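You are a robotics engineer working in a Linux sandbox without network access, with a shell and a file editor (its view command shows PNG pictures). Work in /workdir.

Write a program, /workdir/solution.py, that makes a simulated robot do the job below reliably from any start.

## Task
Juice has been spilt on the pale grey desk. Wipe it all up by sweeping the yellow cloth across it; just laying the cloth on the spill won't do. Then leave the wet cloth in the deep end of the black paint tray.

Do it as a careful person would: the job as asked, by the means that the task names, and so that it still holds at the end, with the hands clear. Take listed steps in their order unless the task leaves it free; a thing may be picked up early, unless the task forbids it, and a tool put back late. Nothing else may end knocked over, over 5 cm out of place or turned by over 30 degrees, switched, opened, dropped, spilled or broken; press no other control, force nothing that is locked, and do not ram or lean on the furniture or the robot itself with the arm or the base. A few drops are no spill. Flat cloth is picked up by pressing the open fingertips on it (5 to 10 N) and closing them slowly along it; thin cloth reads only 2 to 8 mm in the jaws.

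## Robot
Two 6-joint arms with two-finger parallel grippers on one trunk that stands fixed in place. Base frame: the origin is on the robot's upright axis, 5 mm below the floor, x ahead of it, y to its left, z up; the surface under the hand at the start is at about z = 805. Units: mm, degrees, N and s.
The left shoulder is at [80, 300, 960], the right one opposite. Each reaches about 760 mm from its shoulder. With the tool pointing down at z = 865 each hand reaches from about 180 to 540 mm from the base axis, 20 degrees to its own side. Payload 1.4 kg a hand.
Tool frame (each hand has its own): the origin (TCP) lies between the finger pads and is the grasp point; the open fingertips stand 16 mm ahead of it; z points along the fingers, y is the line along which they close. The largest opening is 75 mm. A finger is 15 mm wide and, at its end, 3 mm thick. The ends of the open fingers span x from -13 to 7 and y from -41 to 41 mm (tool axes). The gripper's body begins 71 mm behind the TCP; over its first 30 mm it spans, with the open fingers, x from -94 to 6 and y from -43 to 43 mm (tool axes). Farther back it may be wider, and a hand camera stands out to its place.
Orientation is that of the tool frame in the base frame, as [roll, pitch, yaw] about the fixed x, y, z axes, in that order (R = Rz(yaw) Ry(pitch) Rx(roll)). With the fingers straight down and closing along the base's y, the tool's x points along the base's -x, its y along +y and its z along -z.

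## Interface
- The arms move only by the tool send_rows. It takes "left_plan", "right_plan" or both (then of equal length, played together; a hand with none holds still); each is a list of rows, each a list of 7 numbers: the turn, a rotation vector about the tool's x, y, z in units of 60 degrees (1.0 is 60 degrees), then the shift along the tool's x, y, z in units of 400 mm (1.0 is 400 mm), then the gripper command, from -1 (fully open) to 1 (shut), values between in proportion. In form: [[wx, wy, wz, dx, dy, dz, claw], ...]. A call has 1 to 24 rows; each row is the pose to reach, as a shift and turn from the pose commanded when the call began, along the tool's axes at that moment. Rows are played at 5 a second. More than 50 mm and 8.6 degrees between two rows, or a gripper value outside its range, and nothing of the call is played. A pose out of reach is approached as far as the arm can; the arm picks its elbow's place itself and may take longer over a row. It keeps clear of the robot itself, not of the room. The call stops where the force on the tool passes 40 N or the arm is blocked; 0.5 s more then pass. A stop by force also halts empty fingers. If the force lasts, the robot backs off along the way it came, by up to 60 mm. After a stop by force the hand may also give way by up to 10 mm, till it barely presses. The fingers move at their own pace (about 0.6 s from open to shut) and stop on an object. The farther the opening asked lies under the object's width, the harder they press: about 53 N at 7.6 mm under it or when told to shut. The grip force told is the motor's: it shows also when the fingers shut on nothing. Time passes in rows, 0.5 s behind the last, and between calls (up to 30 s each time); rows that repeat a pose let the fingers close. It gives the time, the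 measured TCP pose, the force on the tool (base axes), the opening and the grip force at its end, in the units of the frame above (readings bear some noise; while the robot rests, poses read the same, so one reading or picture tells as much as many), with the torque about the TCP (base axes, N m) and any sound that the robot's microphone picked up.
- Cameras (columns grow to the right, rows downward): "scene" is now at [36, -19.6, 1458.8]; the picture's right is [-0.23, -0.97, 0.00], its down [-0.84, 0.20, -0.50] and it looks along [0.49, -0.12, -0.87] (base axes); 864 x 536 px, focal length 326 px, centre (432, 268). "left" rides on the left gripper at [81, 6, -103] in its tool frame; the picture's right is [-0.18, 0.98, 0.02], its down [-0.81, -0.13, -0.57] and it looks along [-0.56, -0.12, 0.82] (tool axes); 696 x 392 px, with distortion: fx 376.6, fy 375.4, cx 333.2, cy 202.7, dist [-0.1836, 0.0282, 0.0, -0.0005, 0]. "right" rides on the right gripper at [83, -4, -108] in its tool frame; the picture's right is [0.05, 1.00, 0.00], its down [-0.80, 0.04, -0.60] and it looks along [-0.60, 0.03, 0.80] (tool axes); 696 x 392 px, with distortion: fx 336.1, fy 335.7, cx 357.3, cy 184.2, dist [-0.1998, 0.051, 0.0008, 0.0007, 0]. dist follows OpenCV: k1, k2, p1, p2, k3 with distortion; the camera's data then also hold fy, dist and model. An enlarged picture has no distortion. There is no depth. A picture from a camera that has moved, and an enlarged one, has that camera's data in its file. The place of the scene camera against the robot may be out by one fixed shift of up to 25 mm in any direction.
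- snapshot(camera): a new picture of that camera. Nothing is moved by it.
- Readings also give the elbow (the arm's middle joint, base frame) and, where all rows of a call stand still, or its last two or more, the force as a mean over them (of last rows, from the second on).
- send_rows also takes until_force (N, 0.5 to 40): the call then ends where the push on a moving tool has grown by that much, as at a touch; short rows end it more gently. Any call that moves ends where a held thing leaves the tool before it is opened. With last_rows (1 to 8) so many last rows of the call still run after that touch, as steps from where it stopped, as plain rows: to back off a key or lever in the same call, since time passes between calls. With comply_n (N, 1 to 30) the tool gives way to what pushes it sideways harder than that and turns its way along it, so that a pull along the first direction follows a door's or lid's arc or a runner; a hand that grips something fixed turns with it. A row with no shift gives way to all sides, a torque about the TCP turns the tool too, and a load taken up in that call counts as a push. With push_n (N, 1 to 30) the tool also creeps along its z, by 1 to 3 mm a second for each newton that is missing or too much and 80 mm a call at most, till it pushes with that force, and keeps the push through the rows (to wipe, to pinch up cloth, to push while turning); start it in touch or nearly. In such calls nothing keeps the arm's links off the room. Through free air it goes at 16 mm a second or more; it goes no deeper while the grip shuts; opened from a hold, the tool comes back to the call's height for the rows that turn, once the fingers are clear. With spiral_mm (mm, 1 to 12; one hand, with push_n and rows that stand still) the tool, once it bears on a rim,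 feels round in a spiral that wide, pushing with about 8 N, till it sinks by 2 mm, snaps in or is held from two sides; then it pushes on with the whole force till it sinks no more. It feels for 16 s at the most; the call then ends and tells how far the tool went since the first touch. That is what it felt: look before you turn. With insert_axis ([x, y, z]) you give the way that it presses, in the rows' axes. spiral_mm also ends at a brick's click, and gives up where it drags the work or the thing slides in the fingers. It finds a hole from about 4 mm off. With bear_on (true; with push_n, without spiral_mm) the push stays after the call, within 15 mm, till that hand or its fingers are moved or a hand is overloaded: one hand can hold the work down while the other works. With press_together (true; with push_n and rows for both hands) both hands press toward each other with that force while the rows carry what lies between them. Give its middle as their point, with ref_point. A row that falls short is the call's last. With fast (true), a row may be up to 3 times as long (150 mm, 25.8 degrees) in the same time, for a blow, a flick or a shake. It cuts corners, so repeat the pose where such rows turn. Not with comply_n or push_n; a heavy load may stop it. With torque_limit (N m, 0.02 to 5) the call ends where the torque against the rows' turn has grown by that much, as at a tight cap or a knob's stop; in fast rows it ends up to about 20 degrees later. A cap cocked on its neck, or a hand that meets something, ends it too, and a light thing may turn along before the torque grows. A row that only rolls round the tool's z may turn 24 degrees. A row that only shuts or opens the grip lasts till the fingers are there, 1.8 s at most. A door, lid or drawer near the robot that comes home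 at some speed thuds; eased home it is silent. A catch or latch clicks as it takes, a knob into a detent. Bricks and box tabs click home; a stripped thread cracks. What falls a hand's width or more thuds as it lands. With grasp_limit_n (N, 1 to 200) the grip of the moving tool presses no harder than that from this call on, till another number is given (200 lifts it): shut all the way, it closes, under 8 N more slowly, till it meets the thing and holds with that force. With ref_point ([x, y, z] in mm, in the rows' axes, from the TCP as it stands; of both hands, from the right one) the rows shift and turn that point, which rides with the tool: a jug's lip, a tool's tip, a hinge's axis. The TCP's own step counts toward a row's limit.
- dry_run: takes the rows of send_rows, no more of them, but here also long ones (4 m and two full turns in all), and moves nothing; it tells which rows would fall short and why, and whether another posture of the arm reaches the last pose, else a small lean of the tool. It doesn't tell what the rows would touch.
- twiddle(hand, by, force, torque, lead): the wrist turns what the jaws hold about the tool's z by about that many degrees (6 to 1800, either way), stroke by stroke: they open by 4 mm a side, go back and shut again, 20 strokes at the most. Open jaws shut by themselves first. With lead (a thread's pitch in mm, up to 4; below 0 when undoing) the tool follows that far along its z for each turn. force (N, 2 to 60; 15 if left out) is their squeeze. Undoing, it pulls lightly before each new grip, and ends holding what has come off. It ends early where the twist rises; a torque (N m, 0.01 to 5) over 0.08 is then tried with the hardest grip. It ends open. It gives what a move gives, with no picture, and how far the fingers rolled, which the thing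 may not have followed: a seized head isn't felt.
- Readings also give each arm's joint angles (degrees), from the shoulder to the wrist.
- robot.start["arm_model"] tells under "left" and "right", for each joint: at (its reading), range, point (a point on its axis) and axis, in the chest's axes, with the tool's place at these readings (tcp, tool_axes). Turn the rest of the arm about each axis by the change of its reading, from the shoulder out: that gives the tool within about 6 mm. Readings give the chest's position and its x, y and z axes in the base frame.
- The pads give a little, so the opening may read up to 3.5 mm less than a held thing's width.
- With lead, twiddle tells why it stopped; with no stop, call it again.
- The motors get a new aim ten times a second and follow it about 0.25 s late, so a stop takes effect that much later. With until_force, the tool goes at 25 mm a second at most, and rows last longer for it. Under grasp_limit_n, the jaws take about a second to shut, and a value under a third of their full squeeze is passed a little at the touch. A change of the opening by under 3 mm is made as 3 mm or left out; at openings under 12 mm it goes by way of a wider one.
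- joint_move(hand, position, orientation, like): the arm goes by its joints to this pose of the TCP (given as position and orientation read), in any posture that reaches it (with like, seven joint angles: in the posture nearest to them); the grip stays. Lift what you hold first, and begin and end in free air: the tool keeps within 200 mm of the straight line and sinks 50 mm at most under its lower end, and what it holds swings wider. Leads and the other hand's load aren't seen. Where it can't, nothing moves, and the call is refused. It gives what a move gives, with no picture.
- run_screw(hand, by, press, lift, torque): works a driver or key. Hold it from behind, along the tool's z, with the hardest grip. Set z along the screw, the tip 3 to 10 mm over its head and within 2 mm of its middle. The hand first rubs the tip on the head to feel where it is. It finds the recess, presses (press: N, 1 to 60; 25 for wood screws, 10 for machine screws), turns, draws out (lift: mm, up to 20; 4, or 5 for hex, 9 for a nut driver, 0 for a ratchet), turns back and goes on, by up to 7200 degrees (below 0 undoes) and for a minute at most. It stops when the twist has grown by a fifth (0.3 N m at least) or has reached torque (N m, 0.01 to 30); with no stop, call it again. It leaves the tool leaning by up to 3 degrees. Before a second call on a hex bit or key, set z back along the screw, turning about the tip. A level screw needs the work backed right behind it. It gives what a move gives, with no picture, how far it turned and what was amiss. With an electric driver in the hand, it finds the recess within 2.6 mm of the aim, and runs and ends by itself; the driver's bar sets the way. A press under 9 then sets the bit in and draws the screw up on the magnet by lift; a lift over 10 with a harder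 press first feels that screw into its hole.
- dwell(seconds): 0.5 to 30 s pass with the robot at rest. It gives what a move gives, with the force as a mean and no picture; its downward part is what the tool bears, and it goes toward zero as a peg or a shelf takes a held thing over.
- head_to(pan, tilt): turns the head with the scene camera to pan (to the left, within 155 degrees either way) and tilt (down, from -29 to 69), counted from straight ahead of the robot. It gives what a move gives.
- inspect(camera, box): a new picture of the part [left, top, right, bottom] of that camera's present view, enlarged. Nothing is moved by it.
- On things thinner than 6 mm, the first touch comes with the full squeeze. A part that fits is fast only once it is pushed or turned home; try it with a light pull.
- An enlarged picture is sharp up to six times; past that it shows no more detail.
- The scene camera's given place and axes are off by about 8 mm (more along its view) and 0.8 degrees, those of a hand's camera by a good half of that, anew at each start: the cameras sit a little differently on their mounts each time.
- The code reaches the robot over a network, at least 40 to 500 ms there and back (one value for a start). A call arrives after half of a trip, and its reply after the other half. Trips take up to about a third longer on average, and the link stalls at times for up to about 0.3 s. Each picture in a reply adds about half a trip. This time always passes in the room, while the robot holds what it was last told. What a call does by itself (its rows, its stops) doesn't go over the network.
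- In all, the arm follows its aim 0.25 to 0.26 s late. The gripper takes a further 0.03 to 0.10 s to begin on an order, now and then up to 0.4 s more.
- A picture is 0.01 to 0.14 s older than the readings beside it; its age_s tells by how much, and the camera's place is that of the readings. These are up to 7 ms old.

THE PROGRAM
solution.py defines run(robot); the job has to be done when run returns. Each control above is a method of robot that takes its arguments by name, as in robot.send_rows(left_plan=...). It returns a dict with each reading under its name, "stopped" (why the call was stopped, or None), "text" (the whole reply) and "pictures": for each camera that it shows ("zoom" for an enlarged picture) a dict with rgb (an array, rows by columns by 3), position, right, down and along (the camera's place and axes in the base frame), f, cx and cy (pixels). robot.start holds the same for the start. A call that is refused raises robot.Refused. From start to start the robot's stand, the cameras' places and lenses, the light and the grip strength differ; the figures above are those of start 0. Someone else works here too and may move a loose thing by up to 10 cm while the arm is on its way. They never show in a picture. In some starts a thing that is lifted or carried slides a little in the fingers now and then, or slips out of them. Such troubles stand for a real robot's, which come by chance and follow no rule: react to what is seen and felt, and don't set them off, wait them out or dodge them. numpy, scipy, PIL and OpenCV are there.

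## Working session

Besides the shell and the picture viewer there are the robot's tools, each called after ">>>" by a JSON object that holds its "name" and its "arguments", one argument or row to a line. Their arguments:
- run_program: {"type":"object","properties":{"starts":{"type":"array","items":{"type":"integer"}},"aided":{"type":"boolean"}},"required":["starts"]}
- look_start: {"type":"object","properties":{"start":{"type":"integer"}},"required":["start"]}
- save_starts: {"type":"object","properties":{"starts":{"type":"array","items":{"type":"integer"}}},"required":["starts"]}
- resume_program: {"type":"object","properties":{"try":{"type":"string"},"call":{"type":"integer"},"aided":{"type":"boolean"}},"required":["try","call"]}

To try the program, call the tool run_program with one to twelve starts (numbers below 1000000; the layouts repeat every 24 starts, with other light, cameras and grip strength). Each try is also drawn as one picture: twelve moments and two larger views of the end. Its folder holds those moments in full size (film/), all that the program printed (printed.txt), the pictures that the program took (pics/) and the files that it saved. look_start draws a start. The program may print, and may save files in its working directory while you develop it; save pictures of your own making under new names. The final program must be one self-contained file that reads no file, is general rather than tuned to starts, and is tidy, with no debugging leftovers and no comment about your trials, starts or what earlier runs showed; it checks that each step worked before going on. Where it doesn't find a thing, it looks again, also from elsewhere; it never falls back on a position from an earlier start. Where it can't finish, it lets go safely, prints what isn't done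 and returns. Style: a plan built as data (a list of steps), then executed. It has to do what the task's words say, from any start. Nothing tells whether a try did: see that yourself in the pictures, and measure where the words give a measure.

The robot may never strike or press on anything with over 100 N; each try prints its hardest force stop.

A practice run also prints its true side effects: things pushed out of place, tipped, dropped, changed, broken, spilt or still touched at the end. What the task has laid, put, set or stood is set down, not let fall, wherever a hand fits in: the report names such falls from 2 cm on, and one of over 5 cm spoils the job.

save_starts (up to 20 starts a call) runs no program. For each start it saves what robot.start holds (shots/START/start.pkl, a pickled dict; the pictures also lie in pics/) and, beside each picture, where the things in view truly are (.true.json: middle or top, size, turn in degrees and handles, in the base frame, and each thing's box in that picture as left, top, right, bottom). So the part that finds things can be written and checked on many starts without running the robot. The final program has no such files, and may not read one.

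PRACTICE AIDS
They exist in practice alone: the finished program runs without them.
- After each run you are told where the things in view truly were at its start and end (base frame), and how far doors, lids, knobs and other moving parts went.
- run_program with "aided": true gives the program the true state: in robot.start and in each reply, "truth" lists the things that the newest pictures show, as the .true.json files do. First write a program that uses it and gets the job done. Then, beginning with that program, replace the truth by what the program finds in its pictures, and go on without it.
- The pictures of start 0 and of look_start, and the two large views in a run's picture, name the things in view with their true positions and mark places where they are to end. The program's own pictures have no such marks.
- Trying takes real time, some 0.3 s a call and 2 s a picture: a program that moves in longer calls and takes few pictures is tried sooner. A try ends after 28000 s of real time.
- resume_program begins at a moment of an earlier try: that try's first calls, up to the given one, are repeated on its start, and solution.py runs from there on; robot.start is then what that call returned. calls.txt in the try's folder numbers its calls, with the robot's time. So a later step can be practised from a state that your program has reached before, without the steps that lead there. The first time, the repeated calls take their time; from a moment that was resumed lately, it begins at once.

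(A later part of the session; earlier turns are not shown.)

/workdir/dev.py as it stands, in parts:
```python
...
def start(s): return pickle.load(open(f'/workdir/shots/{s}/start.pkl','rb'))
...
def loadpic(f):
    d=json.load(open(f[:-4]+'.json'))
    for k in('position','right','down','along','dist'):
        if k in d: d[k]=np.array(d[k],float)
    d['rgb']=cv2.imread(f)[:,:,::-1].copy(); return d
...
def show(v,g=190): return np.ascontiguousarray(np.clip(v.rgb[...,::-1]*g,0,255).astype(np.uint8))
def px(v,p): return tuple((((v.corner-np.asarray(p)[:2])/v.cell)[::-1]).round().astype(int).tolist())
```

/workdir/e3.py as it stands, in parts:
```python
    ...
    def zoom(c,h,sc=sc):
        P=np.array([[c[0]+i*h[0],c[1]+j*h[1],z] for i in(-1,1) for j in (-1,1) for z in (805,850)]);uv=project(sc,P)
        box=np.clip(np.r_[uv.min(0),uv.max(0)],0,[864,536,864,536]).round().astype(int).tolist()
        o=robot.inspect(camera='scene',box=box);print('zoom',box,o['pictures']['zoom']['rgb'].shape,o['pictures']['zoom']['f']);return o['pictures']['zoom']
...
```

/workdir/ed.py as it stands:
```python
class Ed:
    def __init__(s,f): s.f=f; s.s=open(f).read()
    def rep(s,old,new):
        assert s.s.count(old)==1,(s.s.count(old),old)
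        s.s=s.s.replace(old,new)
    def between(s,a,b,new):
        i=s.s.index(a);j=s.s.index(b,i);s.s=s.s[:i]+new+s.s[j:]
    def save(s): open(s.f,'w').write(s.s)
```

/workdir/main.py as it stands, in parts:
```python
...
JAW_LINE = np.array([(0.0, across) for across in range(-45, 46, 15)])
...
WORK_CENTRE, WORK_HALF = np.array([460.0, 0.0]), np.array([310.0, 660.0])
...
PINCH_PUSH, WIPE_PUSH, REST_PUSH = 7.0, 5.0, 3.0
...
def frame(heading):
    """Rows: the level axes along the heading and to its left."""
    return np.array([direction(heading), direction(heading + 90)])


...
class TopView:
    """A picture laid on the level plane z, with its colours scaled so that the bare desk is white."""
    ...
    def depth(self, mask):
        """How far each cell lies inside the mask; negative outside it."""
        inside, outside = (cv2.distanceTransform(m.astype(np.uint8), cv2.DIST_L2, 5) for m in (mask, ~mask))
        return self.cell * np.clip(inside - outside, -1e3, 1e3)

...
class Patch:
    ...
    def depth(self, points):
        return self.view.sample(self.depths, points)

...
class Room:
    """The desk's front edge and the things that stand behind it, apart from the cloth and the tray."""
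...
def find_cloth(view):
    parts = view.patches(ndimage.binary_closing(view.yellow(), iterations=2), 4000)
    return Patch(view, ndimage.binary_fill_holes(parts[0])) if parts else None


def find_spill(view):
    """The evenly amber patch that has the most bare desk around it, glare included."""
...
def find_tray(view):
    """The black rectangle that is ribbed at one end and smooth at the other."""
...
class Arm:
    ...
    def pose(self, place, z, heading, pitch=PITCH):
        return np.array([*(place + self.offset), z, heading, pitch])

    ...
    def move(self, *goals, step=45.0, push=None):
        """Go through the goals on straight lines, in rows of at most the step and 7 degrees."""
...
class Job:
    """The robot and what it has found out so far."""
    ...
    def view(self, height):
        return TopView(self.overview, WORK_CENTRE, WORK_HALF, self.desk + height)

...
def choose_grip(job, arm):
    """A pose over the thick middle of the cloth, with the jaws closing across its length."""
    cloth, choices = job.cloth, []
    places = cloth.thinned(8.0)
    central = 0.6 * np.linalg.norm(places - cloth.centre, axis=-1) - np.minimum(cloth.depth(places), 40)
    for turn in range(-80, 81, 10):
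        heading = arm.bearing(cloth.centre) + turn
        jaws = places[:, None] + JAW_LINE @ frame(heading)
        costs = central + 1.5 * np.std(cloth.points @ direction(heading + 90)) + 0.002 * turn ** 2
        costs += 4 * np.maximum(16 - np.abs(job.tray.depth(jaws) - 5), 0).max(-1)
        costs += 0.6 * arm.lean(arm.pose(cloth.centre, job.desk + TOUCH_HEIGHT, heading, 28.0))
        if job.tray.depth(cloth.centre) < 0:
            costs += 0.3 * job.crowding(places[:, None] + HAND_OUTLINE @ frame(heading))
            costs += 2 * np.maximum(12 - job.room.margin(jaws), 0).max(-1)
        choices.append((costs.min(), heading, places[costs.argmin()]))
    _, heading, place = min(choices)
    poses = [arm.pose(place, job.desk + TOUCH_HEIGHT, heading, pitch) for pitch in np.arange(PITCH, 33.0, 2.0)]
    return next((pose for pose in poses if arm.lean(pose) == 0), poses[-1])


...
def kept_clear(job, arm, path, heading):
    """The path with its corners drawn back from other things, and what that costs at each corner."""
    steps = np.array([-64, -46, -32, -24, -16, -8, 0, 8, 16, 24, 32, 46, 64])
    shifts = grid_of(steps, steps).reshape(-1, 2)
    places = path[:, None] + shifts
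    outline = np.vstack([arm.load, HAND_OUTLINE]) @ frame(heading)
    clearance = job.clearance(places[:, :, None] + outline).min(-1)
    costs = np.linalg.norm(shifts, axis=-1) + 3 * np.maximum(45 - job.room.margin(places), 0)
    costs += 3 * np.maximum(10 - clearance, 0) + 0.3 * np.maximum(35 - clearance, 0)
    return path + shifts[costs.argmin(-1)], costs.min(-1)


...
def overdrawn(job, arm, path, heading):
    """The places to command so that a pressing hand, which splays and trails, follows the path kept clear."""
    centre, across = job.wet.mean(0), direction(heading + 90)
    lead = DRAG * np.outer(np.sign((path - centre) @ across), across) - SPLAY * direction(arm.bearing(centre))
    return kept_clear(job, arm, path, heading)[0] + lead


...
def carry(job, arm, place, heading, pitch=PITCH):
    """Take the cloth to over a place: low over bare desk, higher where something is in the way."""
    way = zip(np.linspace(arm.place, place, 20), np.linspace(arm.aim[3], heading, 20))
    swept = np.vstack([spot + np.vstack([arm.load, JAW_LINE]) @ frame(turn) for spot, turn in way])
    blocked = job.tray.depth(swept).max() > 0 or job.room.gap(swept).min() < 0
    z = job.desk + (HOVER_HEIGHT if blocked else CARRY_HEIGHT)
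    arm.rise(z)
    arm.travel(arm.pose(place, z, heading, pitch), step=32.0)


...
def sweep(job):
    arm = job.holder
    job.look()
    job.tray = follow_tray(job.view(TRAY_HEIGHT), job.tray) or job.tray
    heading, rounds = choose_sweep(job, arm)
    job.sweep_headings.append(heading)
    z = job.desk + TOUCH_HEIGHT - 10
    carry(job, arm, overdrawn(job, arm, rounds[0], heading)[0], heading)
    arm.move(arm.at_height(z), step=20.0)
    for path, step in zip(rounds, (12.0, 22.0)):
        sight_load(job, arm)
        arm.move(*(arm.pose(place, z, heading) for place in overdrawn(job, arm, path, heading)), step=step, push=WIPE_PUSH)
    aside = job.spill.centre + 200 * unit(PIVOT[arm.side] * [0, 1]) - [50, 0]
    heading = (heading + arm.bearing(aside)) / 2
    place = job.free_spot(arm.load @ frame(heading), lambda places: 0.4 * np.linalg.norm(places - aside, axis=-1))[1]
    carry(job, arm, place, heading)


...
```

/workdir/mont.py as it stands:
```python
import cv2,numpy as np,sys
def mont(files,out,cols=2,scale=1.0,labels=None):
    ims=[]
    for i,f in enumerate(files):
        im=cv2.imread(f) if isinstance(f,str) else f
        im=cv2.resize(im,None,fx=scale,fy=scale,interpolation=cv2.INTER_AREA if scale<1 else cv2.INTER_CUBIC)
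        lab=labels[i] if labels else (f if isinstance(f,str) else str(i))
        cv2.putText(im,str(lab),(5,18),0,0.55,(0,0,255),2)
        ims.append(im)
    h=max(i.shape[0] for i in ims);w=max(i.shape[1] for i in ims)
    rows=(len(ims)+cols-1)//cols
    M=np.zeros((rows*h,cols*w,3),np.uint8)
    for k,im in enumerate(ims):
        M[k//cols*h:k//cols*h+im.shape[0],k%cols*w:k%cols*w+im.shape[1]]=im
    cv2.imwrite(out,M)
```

>>> {"name": "run_program", "arguments": {
  "starts": [12,1,3,5,13,19,14,22,2,23],
  "aided": true
}}

```text
start 12: the program ran to its end; ended at 154 s after 86 calls; force stops 0; side effects: none; picture: runs/012_start12/film.png
truly, at the start (base frame, mm): yellow cleaning cloth middle [465.0, 244.0, 821.0], its own corners [[560.0, 198.0, 818.0], [483.0, 242.0, 807.0], [363.0, 291.0, 813.0], [493.0, 297.0, 823.0]], 35% lying open; paint tray middle [487.0, -199.0, 839.0], turned -86.0 degrees; drinking glass middle [587.0, 288.0, 850.0], turned 126.0 degrees; crumpled sandwich wrapper middle [650.0, 124.0, 827.0]; filler jar middle [618.0, 547.0, 899.0], turned 124.0 degrees; lime middle [712.0, 402.0, 825.0], turned 96.0 degrees; filler jar lid middle [618.0, 547.0, 982.0], turned 124.0 degrees; green flask middle [756.0, 233.0, 918.0], turned 146.0 degrees; crumpled snack packet middle [644.0, -5.0, 833.0]; green lunch bag middle [761.0, -155.0, 896.0]; flask stopper middle [756.0, 233.0, 1036.0], turned 146.0 degrees; black tool pouch middle [73.0, -530.0, 819.0]
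truly, at the end (base frame, mm): yellow cleaning cloth middle [479.0, -110.0, 828.0], its own corners [[576.0, -113.0, 812.0], [473.0, -65.0, 812.0], [387.0, -109.0, 812.0], [443.0, -92.0, 815.0]], 29% lying open; paint tray middle [487.0, -199.0, 839.0], turned -86.0 degrees; black tool pouch middle [73.0, -530.0, 819.0]; filler jar lid middle [618.0, 547.0, 982.0], turned 124.0 degrees; glove box middle [241.0, -836.0, 845.0], turned -117.0 degrees; filler jar middle [618.0, 547.0, 899.0], turned 124.0 degrees; drinking glass middle [587.0, 288.0, 850.0], turned 126.0 degrees
Done: no juice is seen on the desk, and the cloth lies in the tray's deep end.

start 1: the program ran to its end; ended at 190 s after 86 calls; force stops 0; side effects: none; picture: runs/012_start1/film.png
truly, at the start (base frame, mm): yellow cleaning cloth middle [514.0, 284.0, 808.0], its own corners [[530.0, 321.0, 797.0], [559.0, 380.0, 800.0], [408.0, 306.0, 803.0], [536.0, 318.0, 827.0]], 42% lying open; paint tray middle [498.0, -215.0, 826.0], turned -92.0 degrees; drinking glass middle [632.0, 306.0, 840.0], turned 103.0 degrees; filler jar middle [701.0, 514.0, 889.0], turned 118.0 degrees; crumpled sandwich wrapper middle [692.0, 90.0, 817.0]; filler jar lid middle [701.0, 514.0, 972.0], turned 118.0 degrees; crumpled snack packet middle [673.0, -38.0, 823.0]; green lunch bag middle [775.0, -198.0, 886.0]; lime middle [781.0, 361.0, 815.0], turned 91.0 degrees; green flask middle [807.0, 190.0, 908.0], turned 144.0 degrees; flask stopper middle [807.0, 190.0, 1026.0], turned 144.0 degrees
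truly, at the end (base frame, mm): yellow cleaning cloth middle [512.0, -104.0, 816.0], its own corners [[599.0, -118.0, 802.0], [500.0, -145.0, 805.0], [425.0, -111.0, 801.0], [509.0, -108.0, 801.0]], 27% lying open; paint tray middle [498.0, -215.0, 826.0], turned -92.0 degrees; black tool pouch middle [53.0, -504.0, 809.0]; glove box middle [173.0, -786.0, 750.0], turned 87.0 degrees; filler jar lid middle [701.0, 514.0, 972.0], turned 118.0 degrees; drinking glass middle [632.0, 306.0, 840.0], turned 103.0 degrees; filler jar middle [701.0, 514.0, 889.0], turned 118.0 degrees
Done: no juice is seen on the desk, and the cloth lies in the tray's deep end.

start 3: the program ran to its end; ended at 176 s after 104 calls; force stops 0; side effects: none; picture: runs/012_start3/film.png
truly, at the start (base frame, mm): yellow cleaning cloth middle [407.0, 306.0, 814.0], its own corners [[465.0, 254.0, 798.0], [399.0, 305.0, 798.0], [293.0, 350.0, 807.0], [436.0, 362.0, 816.0]], 39% lying open; paint tray middle [470.0, -200.0, 830.0], turned -84.0 degrees; drinking glass middle [515.0, 341.0, 840.0], turned 139.0 degrees; crumpled sandwich wrapper middle [621.0, 129.0, 818.0]; filler jar middle [573.0, 551.0, 889.0], turned 126.0 degrees; lime middle [673.0, 410.0, 815.0], turned 98.0 degrees; green flask middle [741.0, 224.0, 908.0], turned 68.0 degrees; plastic cup middle [715.0, 99.0, 841.0], turned 124.0 degrees; flask stopper middle [741.0, 224.0, 1026.0], turned 68.0 degrees; crumpled snack packet middle [620.0, 0.0, 824.0]; green lunch bag middle [742.0, -146.0, 886.0]; black tool pouch middle [69.0, -546.0, 810.0]; masking tape roll middle [612.0, 673.0, 818.0], turned 96.0 degrees; tape measure middle [820.0, 399.0, 830.0], turned 86.0 degrees
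truly, at the end (base frame, mm): 
Setback in 'lay the cloth in the deep end': the cloth left the right hand.
Done: no juice is seen on the desk, and the cloth lies in the tray's deep end.

start 5: the program ran to its end; ended at 236 s after 147 calls; force stops 0; side effects: none; picture: runs/012_start5/film.png
truly, at the start (base frame, mm): yellow cleaning cloth middle [408.0, 296.0, 809.0], its own corners [[502.0, 205.0, 803.0], [488.0, 363.0, 802.0], [300.0, 352.0, 811.0], [425.0, 334.0, 813.0]], 61% lying open; paint tray middle [470.0, -211.0, 831.0], turned -84.0 degrees; drinking glass middle [565.0, 348.0, 845.0], turned 74.0 degrees; filler jar middle [574.0, 539.0, 894.0], turned 126.0 degrees; crumpled sandwich wrapper middle [622.0, 117.0, 822.0]; green flask middle [696.0, 312.0, 913.0], turned 91.0 degrees; lime middle [673.0, 398.0, 820.0], turned 98.0 degrees; flask stopper middle [696.0, 312.0, 1031.0], turned 91.0 degrees; crumpled snack packet middle [620.0, -12.0, 828.0]; green lunch bag middle [742.0, -157.0, 890.0]; plastic cup middle [757.0, 117.0, 846.0], turned 56.0 degrees; black tool pouch middle [68.0, -557.0, 814.0]; masking tape roll middle [614.0, 661.0, 823.0], turned 96.0 degrees; tape measure middle [810.0, 406.0, 818.0], turned 91.0 degrees
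truly, at the end (base frame, mm): yellow cleaning cloth middle [462.0, -112.0, 821.0], its own corners [[522.0, -124.0, 806.0], [505.0, -152.0, 812.0], [424.0, -131.0, 807.0], [436.0, -102.0, 807.0]], 28% lying open; paint tray middle [470.0, -214.0, 831.0], turned -84.0 degrees; black tool pouch middle [68.0, -557.0, 814.0]; filler jar middle [574.0, 539.0, 894.0], turned 126.0 degrees; drinking glass middle [565.0, 348.0, 845.0], turned 74.0 degrees; glove box middle [200.0, -817.0, 755.0], turned 97.0 degrees; masking tape roll middle [614.0, 661.0, 823.0], turned 96.0 degrees; flask stopper middle [696.0, 312.0, 1031.0], turned 91.0 degrees; lime middle [673.0, 398.0, 820.0], turned 98.0 degrees
Setback in 'wipe up the juice': about 269 square mm of juice are still seen.
Setback in 'wipe up the juice': about 217 square mm of juice are still seen.
Setback in 'wipe up the juice': about 216 square mm of juice are still seen.
Setback in 'lay the cloth in the deep end': the cloth left the right hand.
Done: no juice is seen on the desk, and the cloth lies in the tray's deep end.

start 13: the program ran to its end; ended at 177 s after 105 calls; force stops 0; side effects: none; picture: runs/012_start13/film.png
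truly, at the start (base frame, mm): yellow cleaning cloth middle [440.0, 250.0, 822.0], its own corners [[532.0, 195.0, 812.0], [398.0, 284.0, 812.0], [320.0, 221.0, 817.0], [446.0, 319.0, 817.0]], 46% lying open; paint tray middle [421.0, -273.0, 840.0], turned -92.0 degrees; drinking glass middle [585.0, 218.0, 855.0], turned 93.0 degrees; filler jar middle [625.0, 456.0, 904.0], turned 118.0 degrees; crumpled snack packet middle [597.0, -96.0, 838.0]; filler jar lid middle [625.0, 456.0, 987.0], turned 118.0 degrees; green lunch bag middle [698.0, -257.0, 900.0]; lime middle [704.0, 303.0, 830.0], turned 91.0 degrees; crumpled sandwich wrapper middle [615.0, 31.0, 832.0]; green flask middle [740.0, 144.0, 923.0], turned 39.0 degrees; masking tape roll middle [680.0, 572.0, 833.0], turned 88.0 degrees; flask stopper middle [740.0, 144.0, 1041.0], turned 39.0 degrees; tape measure middle [810.0, 278.0, 828.0], turned 110.0 degrees
truly, at the end (base frame, mm): yellow cleaning cloth middle [443.0, -184.0, 830.0], its own corners [[533.0, -222.0, 817.0], [385.0, -187.0, 846.0], [334.0, -171.0, 822.0], [421.0, -164.0, 816.0]], 31% lying open; paint tray middle [421.0, -261.0, 840.0], turned -92.0 degrees; filler jar middle [625.0, 456.0, 904.0], turned 118.0 degrees; black tool pouch middle [-23.0, -563.0, 824.0]; glove box middle [120.0, -800.0, 765.0], turned 149.0 degrees; drinking glass middle [585.0, 218.0, 855.0], turned 93.0 degrees
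Setback in 'wipe up the juice': the cloth left the left hand.
Done: no juice is seen on the desk, and the cloth lies in the tray's deep end.

start 19: the program ran to its end; ended at 188 s after 101 calls; force stops 0; side effects: none; picture: runs/012_start19/film.png
truly, at the start (base frame, mm): yellow cleaning cloth middle [394.0, 208.0, 817.0], its own corners [[444.0, 109.0, 809.0], [413.0, 204.0, 801.0], [314.0, 165.0, 793.0], [417.0, 281.0, 801.0]], 37% lying open; paint tray middle [438.0, -254.0, 830.0], turned -92.0 degrees; drinking glass middle [644.0, 230.0, 843.0], turned 106.0 degrees; filler jar middle [648.0, 474.0, 892.0], turned 118.0 degrees; crumpled snack packet middle [615.0, -78.0, 826.0]; green lunch bag middle [715.0, -239.0, 889.0]; lime middle [726.0, 320.0, 818.0], turned 90.0 degrees; crumpled sandwich wrapper middle [635.0, 49.0, 821.0]; green flask middle [754.0, 212.0, 911.0], turned 74.0 degrees; flask stopper middle [754.0, 212.0, 1029.0], turned 74.0 degrees; masking tape roll middle [704.0, 589.0, 821.0], turned 88.0 degrees; plastic cup middle [725.0, -27.0, 844.0], turned 59.0 degrees
truly, at the end (base frame, mm): yellow cleaning cloth middle [452.0, -181.0, 821.0], its own corners [[545.0, -231.0, 821.0], [475.0, -169.0, 806.0], [341.0, -177.0, 816.0], [452.0, -136.0, 806.0]], 34% lying open; paint tray middle [438.0, -254.0, 830.0], turned -92.0 degrees; black tool pouch middle [-8.0, -539.0, 812.0]; filler jar middle [648.0, 474.0, 892.0], turned 118.0 degrees; glove box middle [214.0, -832.0, 753.0], turned 104.0 degrees
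Setback in 'wipe up the juice': the cloth left the left hand.
Done: no juice is seen on the desk, and the cloth lies in the tray's deep end.

start 14: the program ran to its end; ended at 199 s after 106 calls; force stops 0; side effects: none; picture: runs/012_start14/film.png
truly, at the start (base frame, mm): yellow cleaning cloth middle [446.0, 304.0, 819.0], its own corners [[498.0, 246.0, 803.0], [438.0, 304.0, 803.0], [338.0, 359.0, 812.0], [481.0, 356.0, 821.0]], 39% lying open; paint tray middle [457.0, -206.0, 834.0], turned -90.0 degrees; drinking glass middle [595.0, 288.0, 845.0], turned 87.0 degrees; crumpled sandwich wrapper middle [641.0, 105.0, 823.0]; filler jar middle [636.0, 530.0, 894.0], turned 120.0 degrees; lime middle [721.0, 380.0, 820.0], turned 92.0 degrees; filler jar lid middle [636.0, 530.0, 978.0], turned 120.0 degrees; green flask middle [750.0, 228.0, 913.0], turned 49.0 degrees; green lunch bag middle [734.0, -180.0, 891.0]; crumpled snack packet middle [627.0, -23.0, 829.0]; flask stopper middle [750.0, 228.0, 1031.0], turned 49.0 degrees; black tool pouch middle [23.0, -510.0, 815.0]
truly, at the end (base frame, mm): yellow cleaning cloth middle [463.0, -109.0, 819.0], its own corners [[540.0, -79.0, 810.0], [470.0, -83.0, 807.0], [351.0, -99.0, 814.0], [474.0, -83.0, 840.0]], 39% lying open; paint tray middle [457.0, -206.0, 834.0], turned -90.0 degrees; black tool pouch middle [23.0, -510.0, 815.0]; glove box middle [215.0, -767.0, 755.0], turned 96.0 degrees; filler jar middle [636.0, 530.0, 894.0], turned 120.0 degrees; drinking glass middle [595.0, 288.0, 845.0], turned 87.0 degrees
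Setback in 'lay the cloth in the deep end': the cloth left the right hand.
Done: no juice is seen on the desk, and the cloth lies in the tray's deep end.

start 22: the program ran to its end; ended at 210 s after 107 calls; force stops 0; side effects: none; picture: runs/012_start22/film.png
truly, at the start (base frame, mm): yellow cleaning cloth middle [410.0, 255.0, 813.0], its own corners [[381.0, 182.0, 796.0], [439.0, 194.0, 797.0], [383.0, 316.0, 800.0], [461.0, 233.0, 797.0]], 37% lying open; paint tray middle [471.0, -204.0, 826.0], turned -89.0 degrees; drinking glass middle [650.0, 285.0, 839.0], turned 58.0 degrees; crumpled sandwich wrapper middle [653.0, 108.0, 816.0]; filler jar middle [646.0, 533.0, 888.0], turned 121.0 degrees; lime middle [731.0, 383.0, 814.0], turned 93.0 degrees; filler jar lid middle [646.0, 533.0, 971.0], turned 121.0 degrees; green lunch bag middle [747.0, -177.0, 885.0]; crumpled snack packet middle [639.0, -20.0, 822.0]; green flask middle [780.0, 220.0, 907.0], turned 134.0 degrees; flask stopper middle [780.0, 220.0, 1025.0], turned 134.0 degrees; black tool pouch middle [38.0, -510.0, 808.0]
truly, at the end (base frame, mm): yellow cleaning cloth middle [472.0, -106.0, 815.0], its own corners [[579.0, -138.0, 801.0], [490.0, -124.0, 810.0], [401.0, -163.0, 803.0], [477.0, -82.0, 800.0]], 31% lying open; paint tray middle [477.0, -216.0, 826.0], turned -90.0 degrees; black tool pouch middle [38.0, -510.0, 808.0]; filler jar middle [646.0, 533.0, 888.0], turned 121.0 degrees; glove box middle [191.0, -859.0, 834.0], turned -98.0 degrees
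Setback in 'see that the cloth lies well': 0% of the cloth is seen outside the rim and 100% short of the deep end.
Done: no juice is seen on the desk, and the cloth lies in the tray's deep end.

start 2: the program ran to its end; ended at 446 s after 252 calls; force stops 0; side effects: paint tray was pushed out of place; picture: runs/012_start2/film.png
truly, at the start (base frame, mm): yellow cleaning cloth middle [349.0, 209.0, 811.0], its own corners [[381.0, 187.0, 802.0], [403.0, 304.0, 804.0], [246.0, 269.0, 809.0], [392.0, 231.0, 820.0]], 47% lying open; paint tray middle [386.0, -320.0, 831.0], turned -90.0 degrees; drinking glass middle [546.0, 274.0, 845.0], turned 82.0 degrees; filler jar middle [566.0, 415.0, 894.0], turned 120.0 degrees; filler jar lid middle [566.0, 415.0, 977.0], turned 120.0 degrees; crumpled snack packet middle [555.0, -137.0, 828.0]; lime middle [650.0, 265.0, 820.0], turned 92.0 degrees; green lunch bag middle [662.0, -295.0, 890.0]; green flask middle [660.0, 151.0, 913.0], turned 104.0 degrees; masking tape roll middle [618.0, 533.0, 823.0], turned 90.0 degrees; flask stopper middle [660.0, 151.0, 1031.0], turned 104.0 degrees; crumpled sandwich wrapper middle [570.0, -9.0, 822.0]; tape measure middle [755.0, 255.0, 835.0], turned 87.0 degrees; plastic cup middle [659.0, -29.0, 846.0], turned 53.0 degrees; green carrier bag middle [780.0, 457.0, 850.0]; sports bottle cap middle [766.0, 456.0, 973.0], turned 90.0 degrees
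truly, at the end (base frame, mm): yellow cleaning cloth middle [393.0, -432.0, 831.0], its own corners [[492.0, -368.0, 803.0], [340.0, -444.0, 803.0], [309.0, -514.0, 813.0], [479.0, -459.0, 808.0]], 39% lying open; paint tray middle [436.0, -593.0, 831.0], turned -61.0 degrees; filler jar lid middle [566.0, 415.0, 977.0], turned 120.0 degrees; filler jar middle [566.0, 415.0, 894.0], turned 120.0 degrees; drinking glass middle [546.0, 274.0, 845.0], turned 82.0 degrees; masking tape roll middle [618.0, 533.0, 823.0], turned 90.0 degrees; black tool pouch middle [-50.0, -623.0, 814.0]
Setback in 'lay the cloth in the deep end': the cloth left the right hand.
Setback in 'lay the cloth in the deep end': the tray is no longer where it was seen.
Setback in 'lay the cloth in the deep end': the tray is no longer where it was seen.
Setback in 'get the cloth ready for the tray': the jaws hold only a thin fold of the cloth.
Setback in 'lay the cloth in the deep end': the tray is no longer where it was seen.
Setback in 'lay the cloth in the deep end': the tray is no longer where it was seen.
Setback in 'get the cloth ready for the tray': the tray is not seen.
Setback in 'get the cloth ready for the tray': the tray is not seen.
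Setback in 'get the cloth ready for the tray': the tray is not seen.
Setback in 'get the cloth ready for the tray': the tray is not seen.
Setback in 'get the cloth ready for the tray': the tray is not seen.
Not done: get the cloth ready for the tray; lay the cloth in the deep end; take the hands away; see that the cloth lies well; see that the desk is still dry.

start 23: the program ran to its end; ended at 186 s after 106 calls; force stops 0; side effects: none; picture: runs/012_start23/film.png
truly, at the start (base frame, mm): yellow cleaning cloth middle [417.0, 214.0, 827.0], its own corners [[405.0, 144.0, 820.0], [416.0, 128.0, 810.0], [397.0, 304.0, 814.0], [434.0, 195.0, 810.0]], 35% lying open; paint tray middle [416.0, -252.0, 838.0], turned -96.0 degrees; drinking glass middle [620.0, 201.0, 853.0], turned 34.0 degrees; crumpled snack packet middle [601.0, -91.0, 836.0]; green lunch bag middle [689.0, -260.0, 898.0]; filler jar middle [676.0, 457.0, 902.0], turned 114.0 degrees; filler jar lid middle [676.0, 457.0, 985.0], turned 114.0 degrees; lime middle [742.0, 297.0, 828.0], turned 86.0 degrees; crumpled sandwich wrapper middle [631.0, 34.0, 830.0]; masking tape roll middle [741.0, 567.0, 831.0], turned 84.0 degrees; green flask middle [795.0, 110.0, 921.0], turned 92.0 degrees
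truly, at the end (base frame, mm): yellow cleaning cloth middle [434.0, -151.0, 831.0], its own corners [[541.0, -169.0, 816.0], [466.0, -221.0, 820.0], [363.0, -142.0, 815.0], [450.0, -165.0, 819.0]], 37% lying open; paint tray middle [416.0, -252.0, 838.0], turned -96.0 degrees; glove box middle [102.0, -789.0, 848.0], turned -121.0 degrees; black tool pouch middle [-56.0, -504.0, 822.0]; filler jar middle [676.0, 457.0, 902.0], turned 114.0 degrees
Setback in 'wipe up the juice': the cloth left the left hand.
Done: no juice is seen on the desk, and the cloth lies in the tray's deep end.
```

```bash
cd /workdir && cat > dbg.py <<'EOF'
from dev import *
from main import *
import sys
r='runs/'+sys.argv[1];a,b=int(sys.argv[2]),int(sys.argv[3]);ims=[];lab=[]
Z=sorted(glob.glob(r+'/pics/*zoom.png'))
v=TopView(loadpic(Z[0]),WORK_CENTRE,WORK_HALF,805);x,y=px(v,find_spill(v).centre)
dx=int(sys.argv[6]) if len(sys.argv)>6 else 0
for f in sorted(glob.glob(r+'/dbg*.png'))[a:b]:
    im=cv2.imread(f)
    if 'dry' not in f: im=cv2.copyMakeBorder(im,200,200,200,200,0)[y+90:y+330,x+50+dx:x+350+dx]
    ims.append(im);lab.append(os.path.basename(f)[4:-4])
mont(ims,'view/'+sys.argv[4]+'.png',6,float(sys.argv[5]),lab)
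EOF
python dbg.py 012_start5 0 18 a 1; python dbg.py 012_start2 6 18 b 1 110; sed -n '/FAULT/,$p' runs/012_start2/log.txt | head -34 | cut -c1-150
```

```text
FAULT
t=136.1 right 1  goal [385.0, -152.0, 959.0, 17.0, 8.0] at [384.0, -153.0, 951.0] w 74.7 F [4.0, 2.0, 1.0] tw 0.7  
t=137.1 right 1  goal [385.0, -152.0, 960.0, 17.0, 8.0] at [384.0, -153.0, 951.0] w 74.7 F [1.0, -0.0, 0.0] tw 0.8  
t=138.6 right 1  goal [385.0, -152.0, 960.0, 17.0, 8.0] at [384.0, -154.0, 951.0] w 0.0 F [0.0, 0.0, -1.0] tw 0.9  
== get the cloth ready for the tray
t=141.5 right 10  goal [280.0, -530.0, 1040.0, -46.0, 10.0] at [279.0, -531.0, 1037.0] w 0.0 F [-2.0, 3.0, -4.0] tw 0.9  
grip right [430.0, -170.0, 819.0, -0.0, 14.0] cloth [427.0, -170.0] offset [-10.0, -26.0] desk 799.0
t=145.0 right 9  goal [430.0, -170.0, 959.0, -0.0, 14.0] at [426.0, -170.0, 953.0] w 75.0 F [-7.0, -2.0, -3.0] tw 0.1  
t=146.9 right 3  goal [430.0, -170.0, 884.0, -0.0, 14.0] at [430.0, -169.0, 883.0] w 75.0 F [2.0, 2.0, 2.0] tw 0.8  
t=148.9 right 6 push goal [430.0, -170.0, 884.0, -0.0, 14.0] at [430.0, -169.0, 865.0] w 75.0 F [0.0, -0.0, 1.0] tw 0.8  
t=151.0 right 6 push goal [430.0, -170.0, 884.0, -0.0, 14.0] at [430.0, -169.0, 846.0] w 75.0 F [-1.0, -1.0, 2.0] tw 0.8  
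t=153.0 right 6 push goal [430.0, -170.0, 884.0, -0.0, 14.0] at [430.0, -169.0, 827.0] w 75.0 F [-0.0, -0.0, 2.0] tw 0.7  
t=155.1 right 6 push goal [430.0, -170.0, 884.0, -0.0, 14.0] at [430.0, -169.0, 822.0] w 74.9 F [-5.0, -1.0, 7.0] tw 0.9  
t=157.1 right 6 push goal [430.0, -170.0, 884.0, -0.0, 14.0] at [431.0, -169.0, 822.0] w 74.9 F [-4.0, -0.0, 8.0] tw 0.9  
t=160.3 right 8 push goal [430.0, -170.0, 884.0, -0.0, 14.0] at [435.0, -186.0, 820.0] w 12.6 F [-1.0, 2.0, 8.0] tw 7.1  
t=161.6 right 2 push goal [430.0, -170.0, 884.0, -0.0, 14.0] at [435.0, -186.0, 820.0] w 12.6 F [-1.0, 1.0, 9.0] tw 7.1  
t=163.6 right 6  goal [430.0, -170.0, 1031.0, -0.0, 14.0] at [428.0, -169.0, 936.0] w 11.7 F [-2.0, -0.0, -6.0] tw 1.1  
t=164.9 right 2  goal [428.0, -169.0, 970.0, -0.0, 14.0] at [431.0, -169.0, 970.0] w 11.8 F [-2.0, -2.0, -5.0] tw 0.5  
== lay the cloth in the deep end
t=166.9 right 6  goal [382.0, -212.0, 959.0, 40.0, 8.0] at [384.0, -208.0, 959.0] w 11.8 F [0.0, 0.0, -2.0] tw 1.4  
t=169.7 right 6  goal [388.0, -50.0, 959.0, 40.0, 14.0] at [388.0, -49.0, 962.0] w 11.8 F [-6.0, -5.0, -5.0] tw 1.6  
t=172.0 right 7  goal [388.0, -50.0, 823.0, 40.0, 14.0] at [401.0, -57.0, 842.0] w 12.0 F [-1.0, 0.0, 4.0] tw 4.4  
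t=174.1 right 6 push goal [388.0, -50.0, 823.0, 40.0, 14.0] at [402.0, -59.0, 838.0] w 12.3 F [2.0, 2.0, 5.0] tw 4.9  
t=176.1 right 6 push goal [388.0, -50.0, 823.0, 40.0, 14.0] at [402.0, -60.0, 836.0] w 12.3 F [-0.0, 1.0, 4.0] tw 5.2  
t=177.7 right 2  goal [388.0, -50.0, 823.0, 40.0, 14.0] at [391.0, -53.0, 827.0] w 50.6 F [-0.0, -0.0, 1.0] tw 1.0  
== get the cloth ready for the tray
t=179.7 right 6  goal [388.0, -50.0, 963.0, 40.0, 14.0] at [389.0, -54.0, 957.0] w 50.6 F [-1.0, -4.0, -3.0] tw 1.2  
t=183.2 right 13  goal [280.0, -530.0, 1040.0, -46.0, 10.0] at [279.0, -532.0, 1044.0] w 50.6 F [-4.0, 5.0, -5.0] tw 0.9  
grip right [406.0, -58.0, 819.0, 24.0, 14.0] cloth [403.0, -67.0] offset [-10.0, -26.0] desk 799.0
t=187.7 right 12  goal [406.0, -58.0, 959.0, 24.0, 14.0] at [406.0, -61.0, 966.0] w 75.0 F [-8.0, -6.0, -4.0] tw 0.4  
t=189.7 right 3  goal [406.0, -58.0, 884.0, 24.0, 14.0] at [409.0, -58.0, 894.0] w 75.0 F [1.0, -1.0, 2.0] tw 0.6  
t=191.7 right 6 push goal [406.0, -58.0, 884.0, 24.0, 14.0] at [408.0, -58.0, 875.0] w 75.0 F [-0.0, 0.0, 0.0] tw 0.5  
t=193.7 right 6 push goal [406.0, -58.0, 884.0, 24.0, 14.0] at [409.0, -58.0, 856.0] w 75.0 F [0.0, -1.0, 2.0] tw 0.5  
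t=195.8 right 6 push goal [406.0, -58.0, 884.0, 24.0, 14.0] at [409.0, -58.0, 837.0] w 75.0 F [2.0, 1.0, 1.0] tw 0.5  
```

View /workdir/view/a.png

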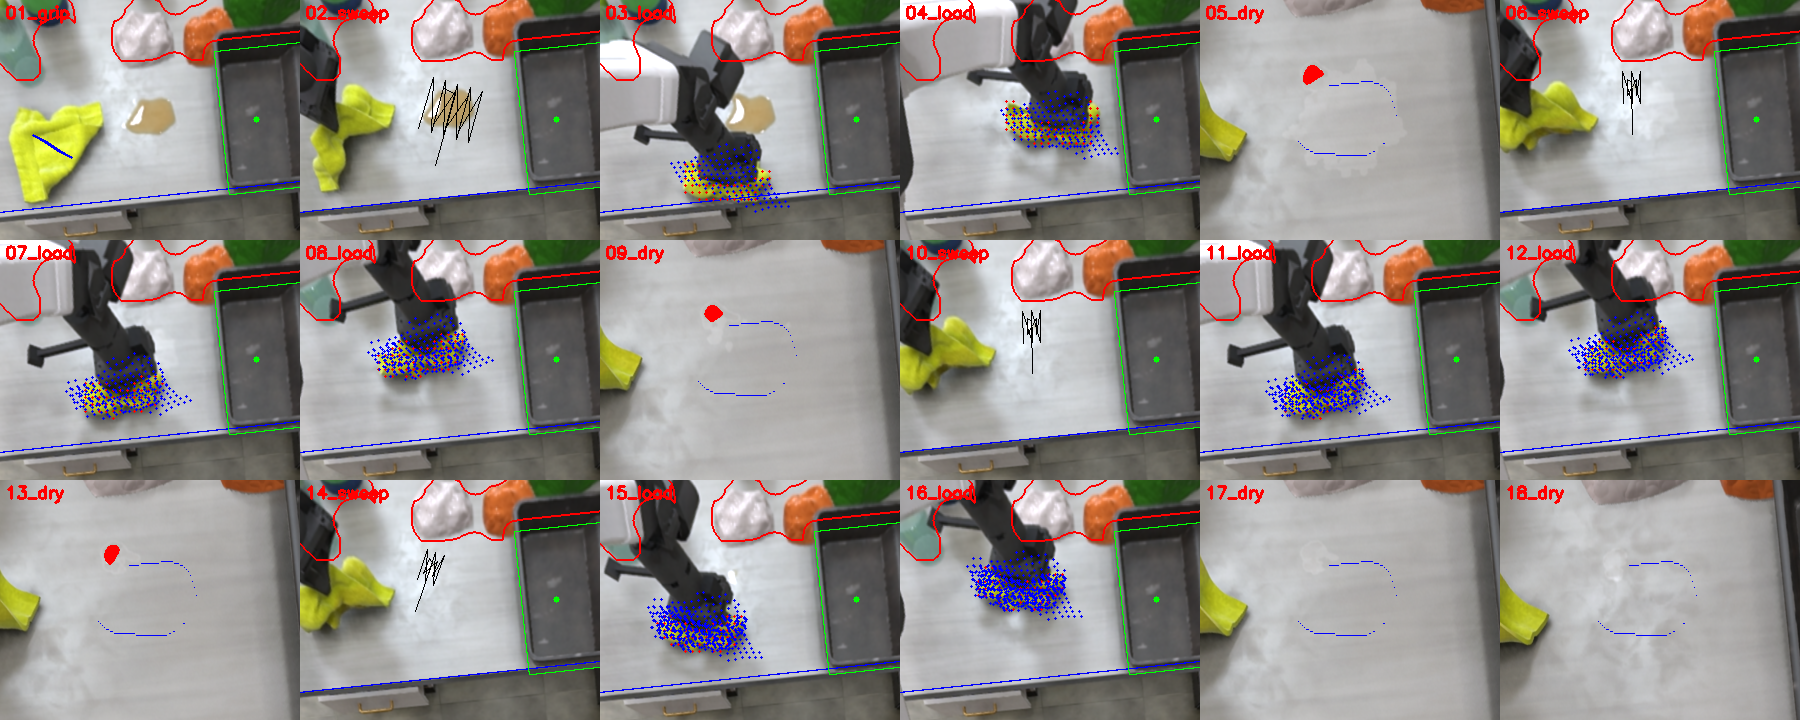

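View /workdir/view/b.png

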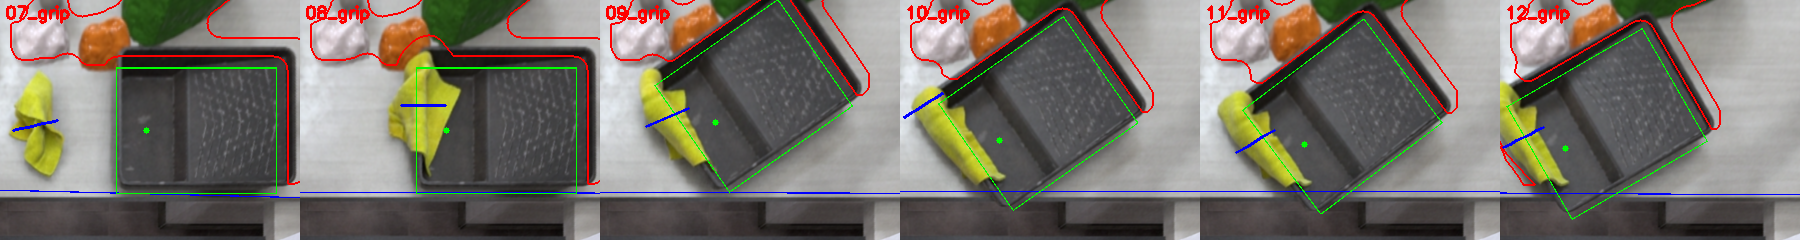

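```bash
cd /workdir && cat > e5.py <<'EOF'
from ed import Ed
e=Ed('main.py')
e.rep('''"""A pose over the thick middle of the cloth, with the jaws closing across its length."""''',
      '''"""A pose over the thick middle of the cloth, with the jaws closing across its length but not across the rim."""''')
e.rep("costs += 4 * np.maximum(16 - np.abs(job.tray.depth(jaws) - 5), 0).max(-1)",
      "inward = job.tray.depth(jaws)\n        costs += 12 * np.maximum(np.minimum(inward.max(-1) + 11, 21 - inward.min(-1)), 0)")
e.rep('''    """The path with its corners drawn back from other things, and what that costs at each corner."""
''','''    """The path with its corners drawn back from other things, and what that costs at each corner.

    The cloth's hem gives way, so each sweep that leaves juice behind lets the next go a little closer.
    """
    wanted = max(10 - 12 * len(job.sweep_headings), -20)
''')
e.rep("3 * np.maximum(10 - clearance, 0)","3 * np.maximum(wanted - clearance, 0)")
e.rep('''    job.sweep_headings.append(heading)
    z = job.desk''','''    z = job.desk''')
e.rep('''        arm.move(*(arm.pose(place, z, heading) for place in overdrawn(job, arm, path, heading)), step=step, push=WIPE_PUSH)
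''','''        poses = [arm.pose(place, z, heading) for place in overdrawn(job, arm, path, heading)]
        arm.move(*poses, step=step, push=WIPE_PUSH)
    job.sweep_headings.append(heading)
''')
e.save()
EOF
python e5.py && cat > t9.py <<'EOF'
from dev import *
from main import *
class Rb: pass
ims=[];lab=[]
for r in sorted(glob.glob('runs/010_*')+glob.glob('runs/012_*')):
    rb=Rb();rb.start=start(0);job=Job(rb)
    Z=sorted(glob.glob(r+'/pics/*zoom.png'));job.overview=p0=loadpic(Z[0])
    v=job.view(0);job.spill=find_spill(v);job.tray=find_tray(job.view(64));job.room=Room(v,job.spill,job.tray);n=0
    for f in Z[8:-3]:
        job.overview=loadpic(f)
        if np.abs(job.overview['position']-p0['position']).max()>8: continue
        job.cloth=find_cloth(job.view(20))
        if job.cloth is None or job.tray.depth(job.cloth.points).max()<10: continue
        v=job.view(20)
        if (v.light<0.3).sum()>1.5*(TopView(p0,WORK_CENTRE,WORK_HALF,825).light<0.3).sum() or len(job.cloth.points)*4<9000: continue
        g=choose_grip(job,job.arms[0]);im=show(v);im[np.abs(job.tray.depth(v.xy))<1.1]=(0,255,0)
        cv2.polylines(im,[np.array([px(v,p) for p in g[:2]+JAW_LINE@frame(g[3])])],False,(255,0,0),2)
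        x,y=px(v,job.tray.well);ims.append(cv2.copyMakeBorder(im,200,200,200,200,0)[y+100:y+300,x+100:x+300]);lab.append(r[7]+':'+r[14:]+' %d'%g[3]);break
mont(ims,'view/a.png',8,1.1,lab)
EOF
python t9.py
```

```text
(no output)
```

View /workdir/view/a.png

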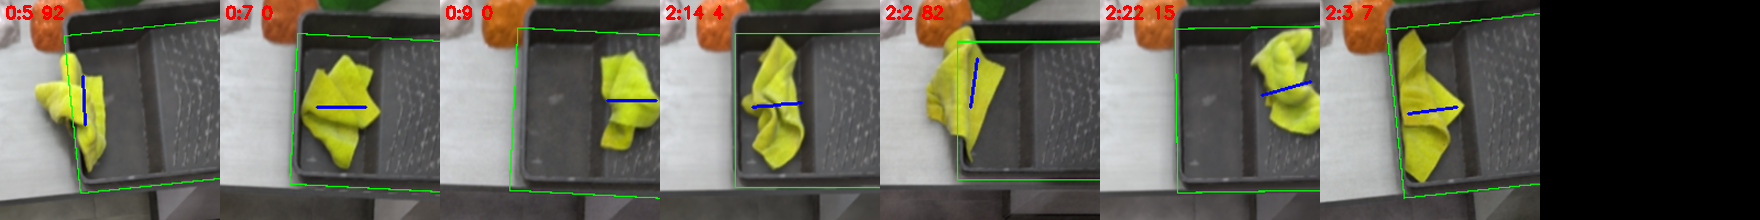

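```bash
cd /workdir && python mkfault.py "{2:'rim2',5:'rim2',15:'rim2',18:'rim2',1:'rim2',20:'rim'}" && cat main.py footer.py fault.py > solution.py
```

```text
{341.6: 'rim2', 322.9: 'rim2', 365.0: 'rim2', 320.7: 'rim2', 416.3: 'rim2', 393.1: 'rim'}
```

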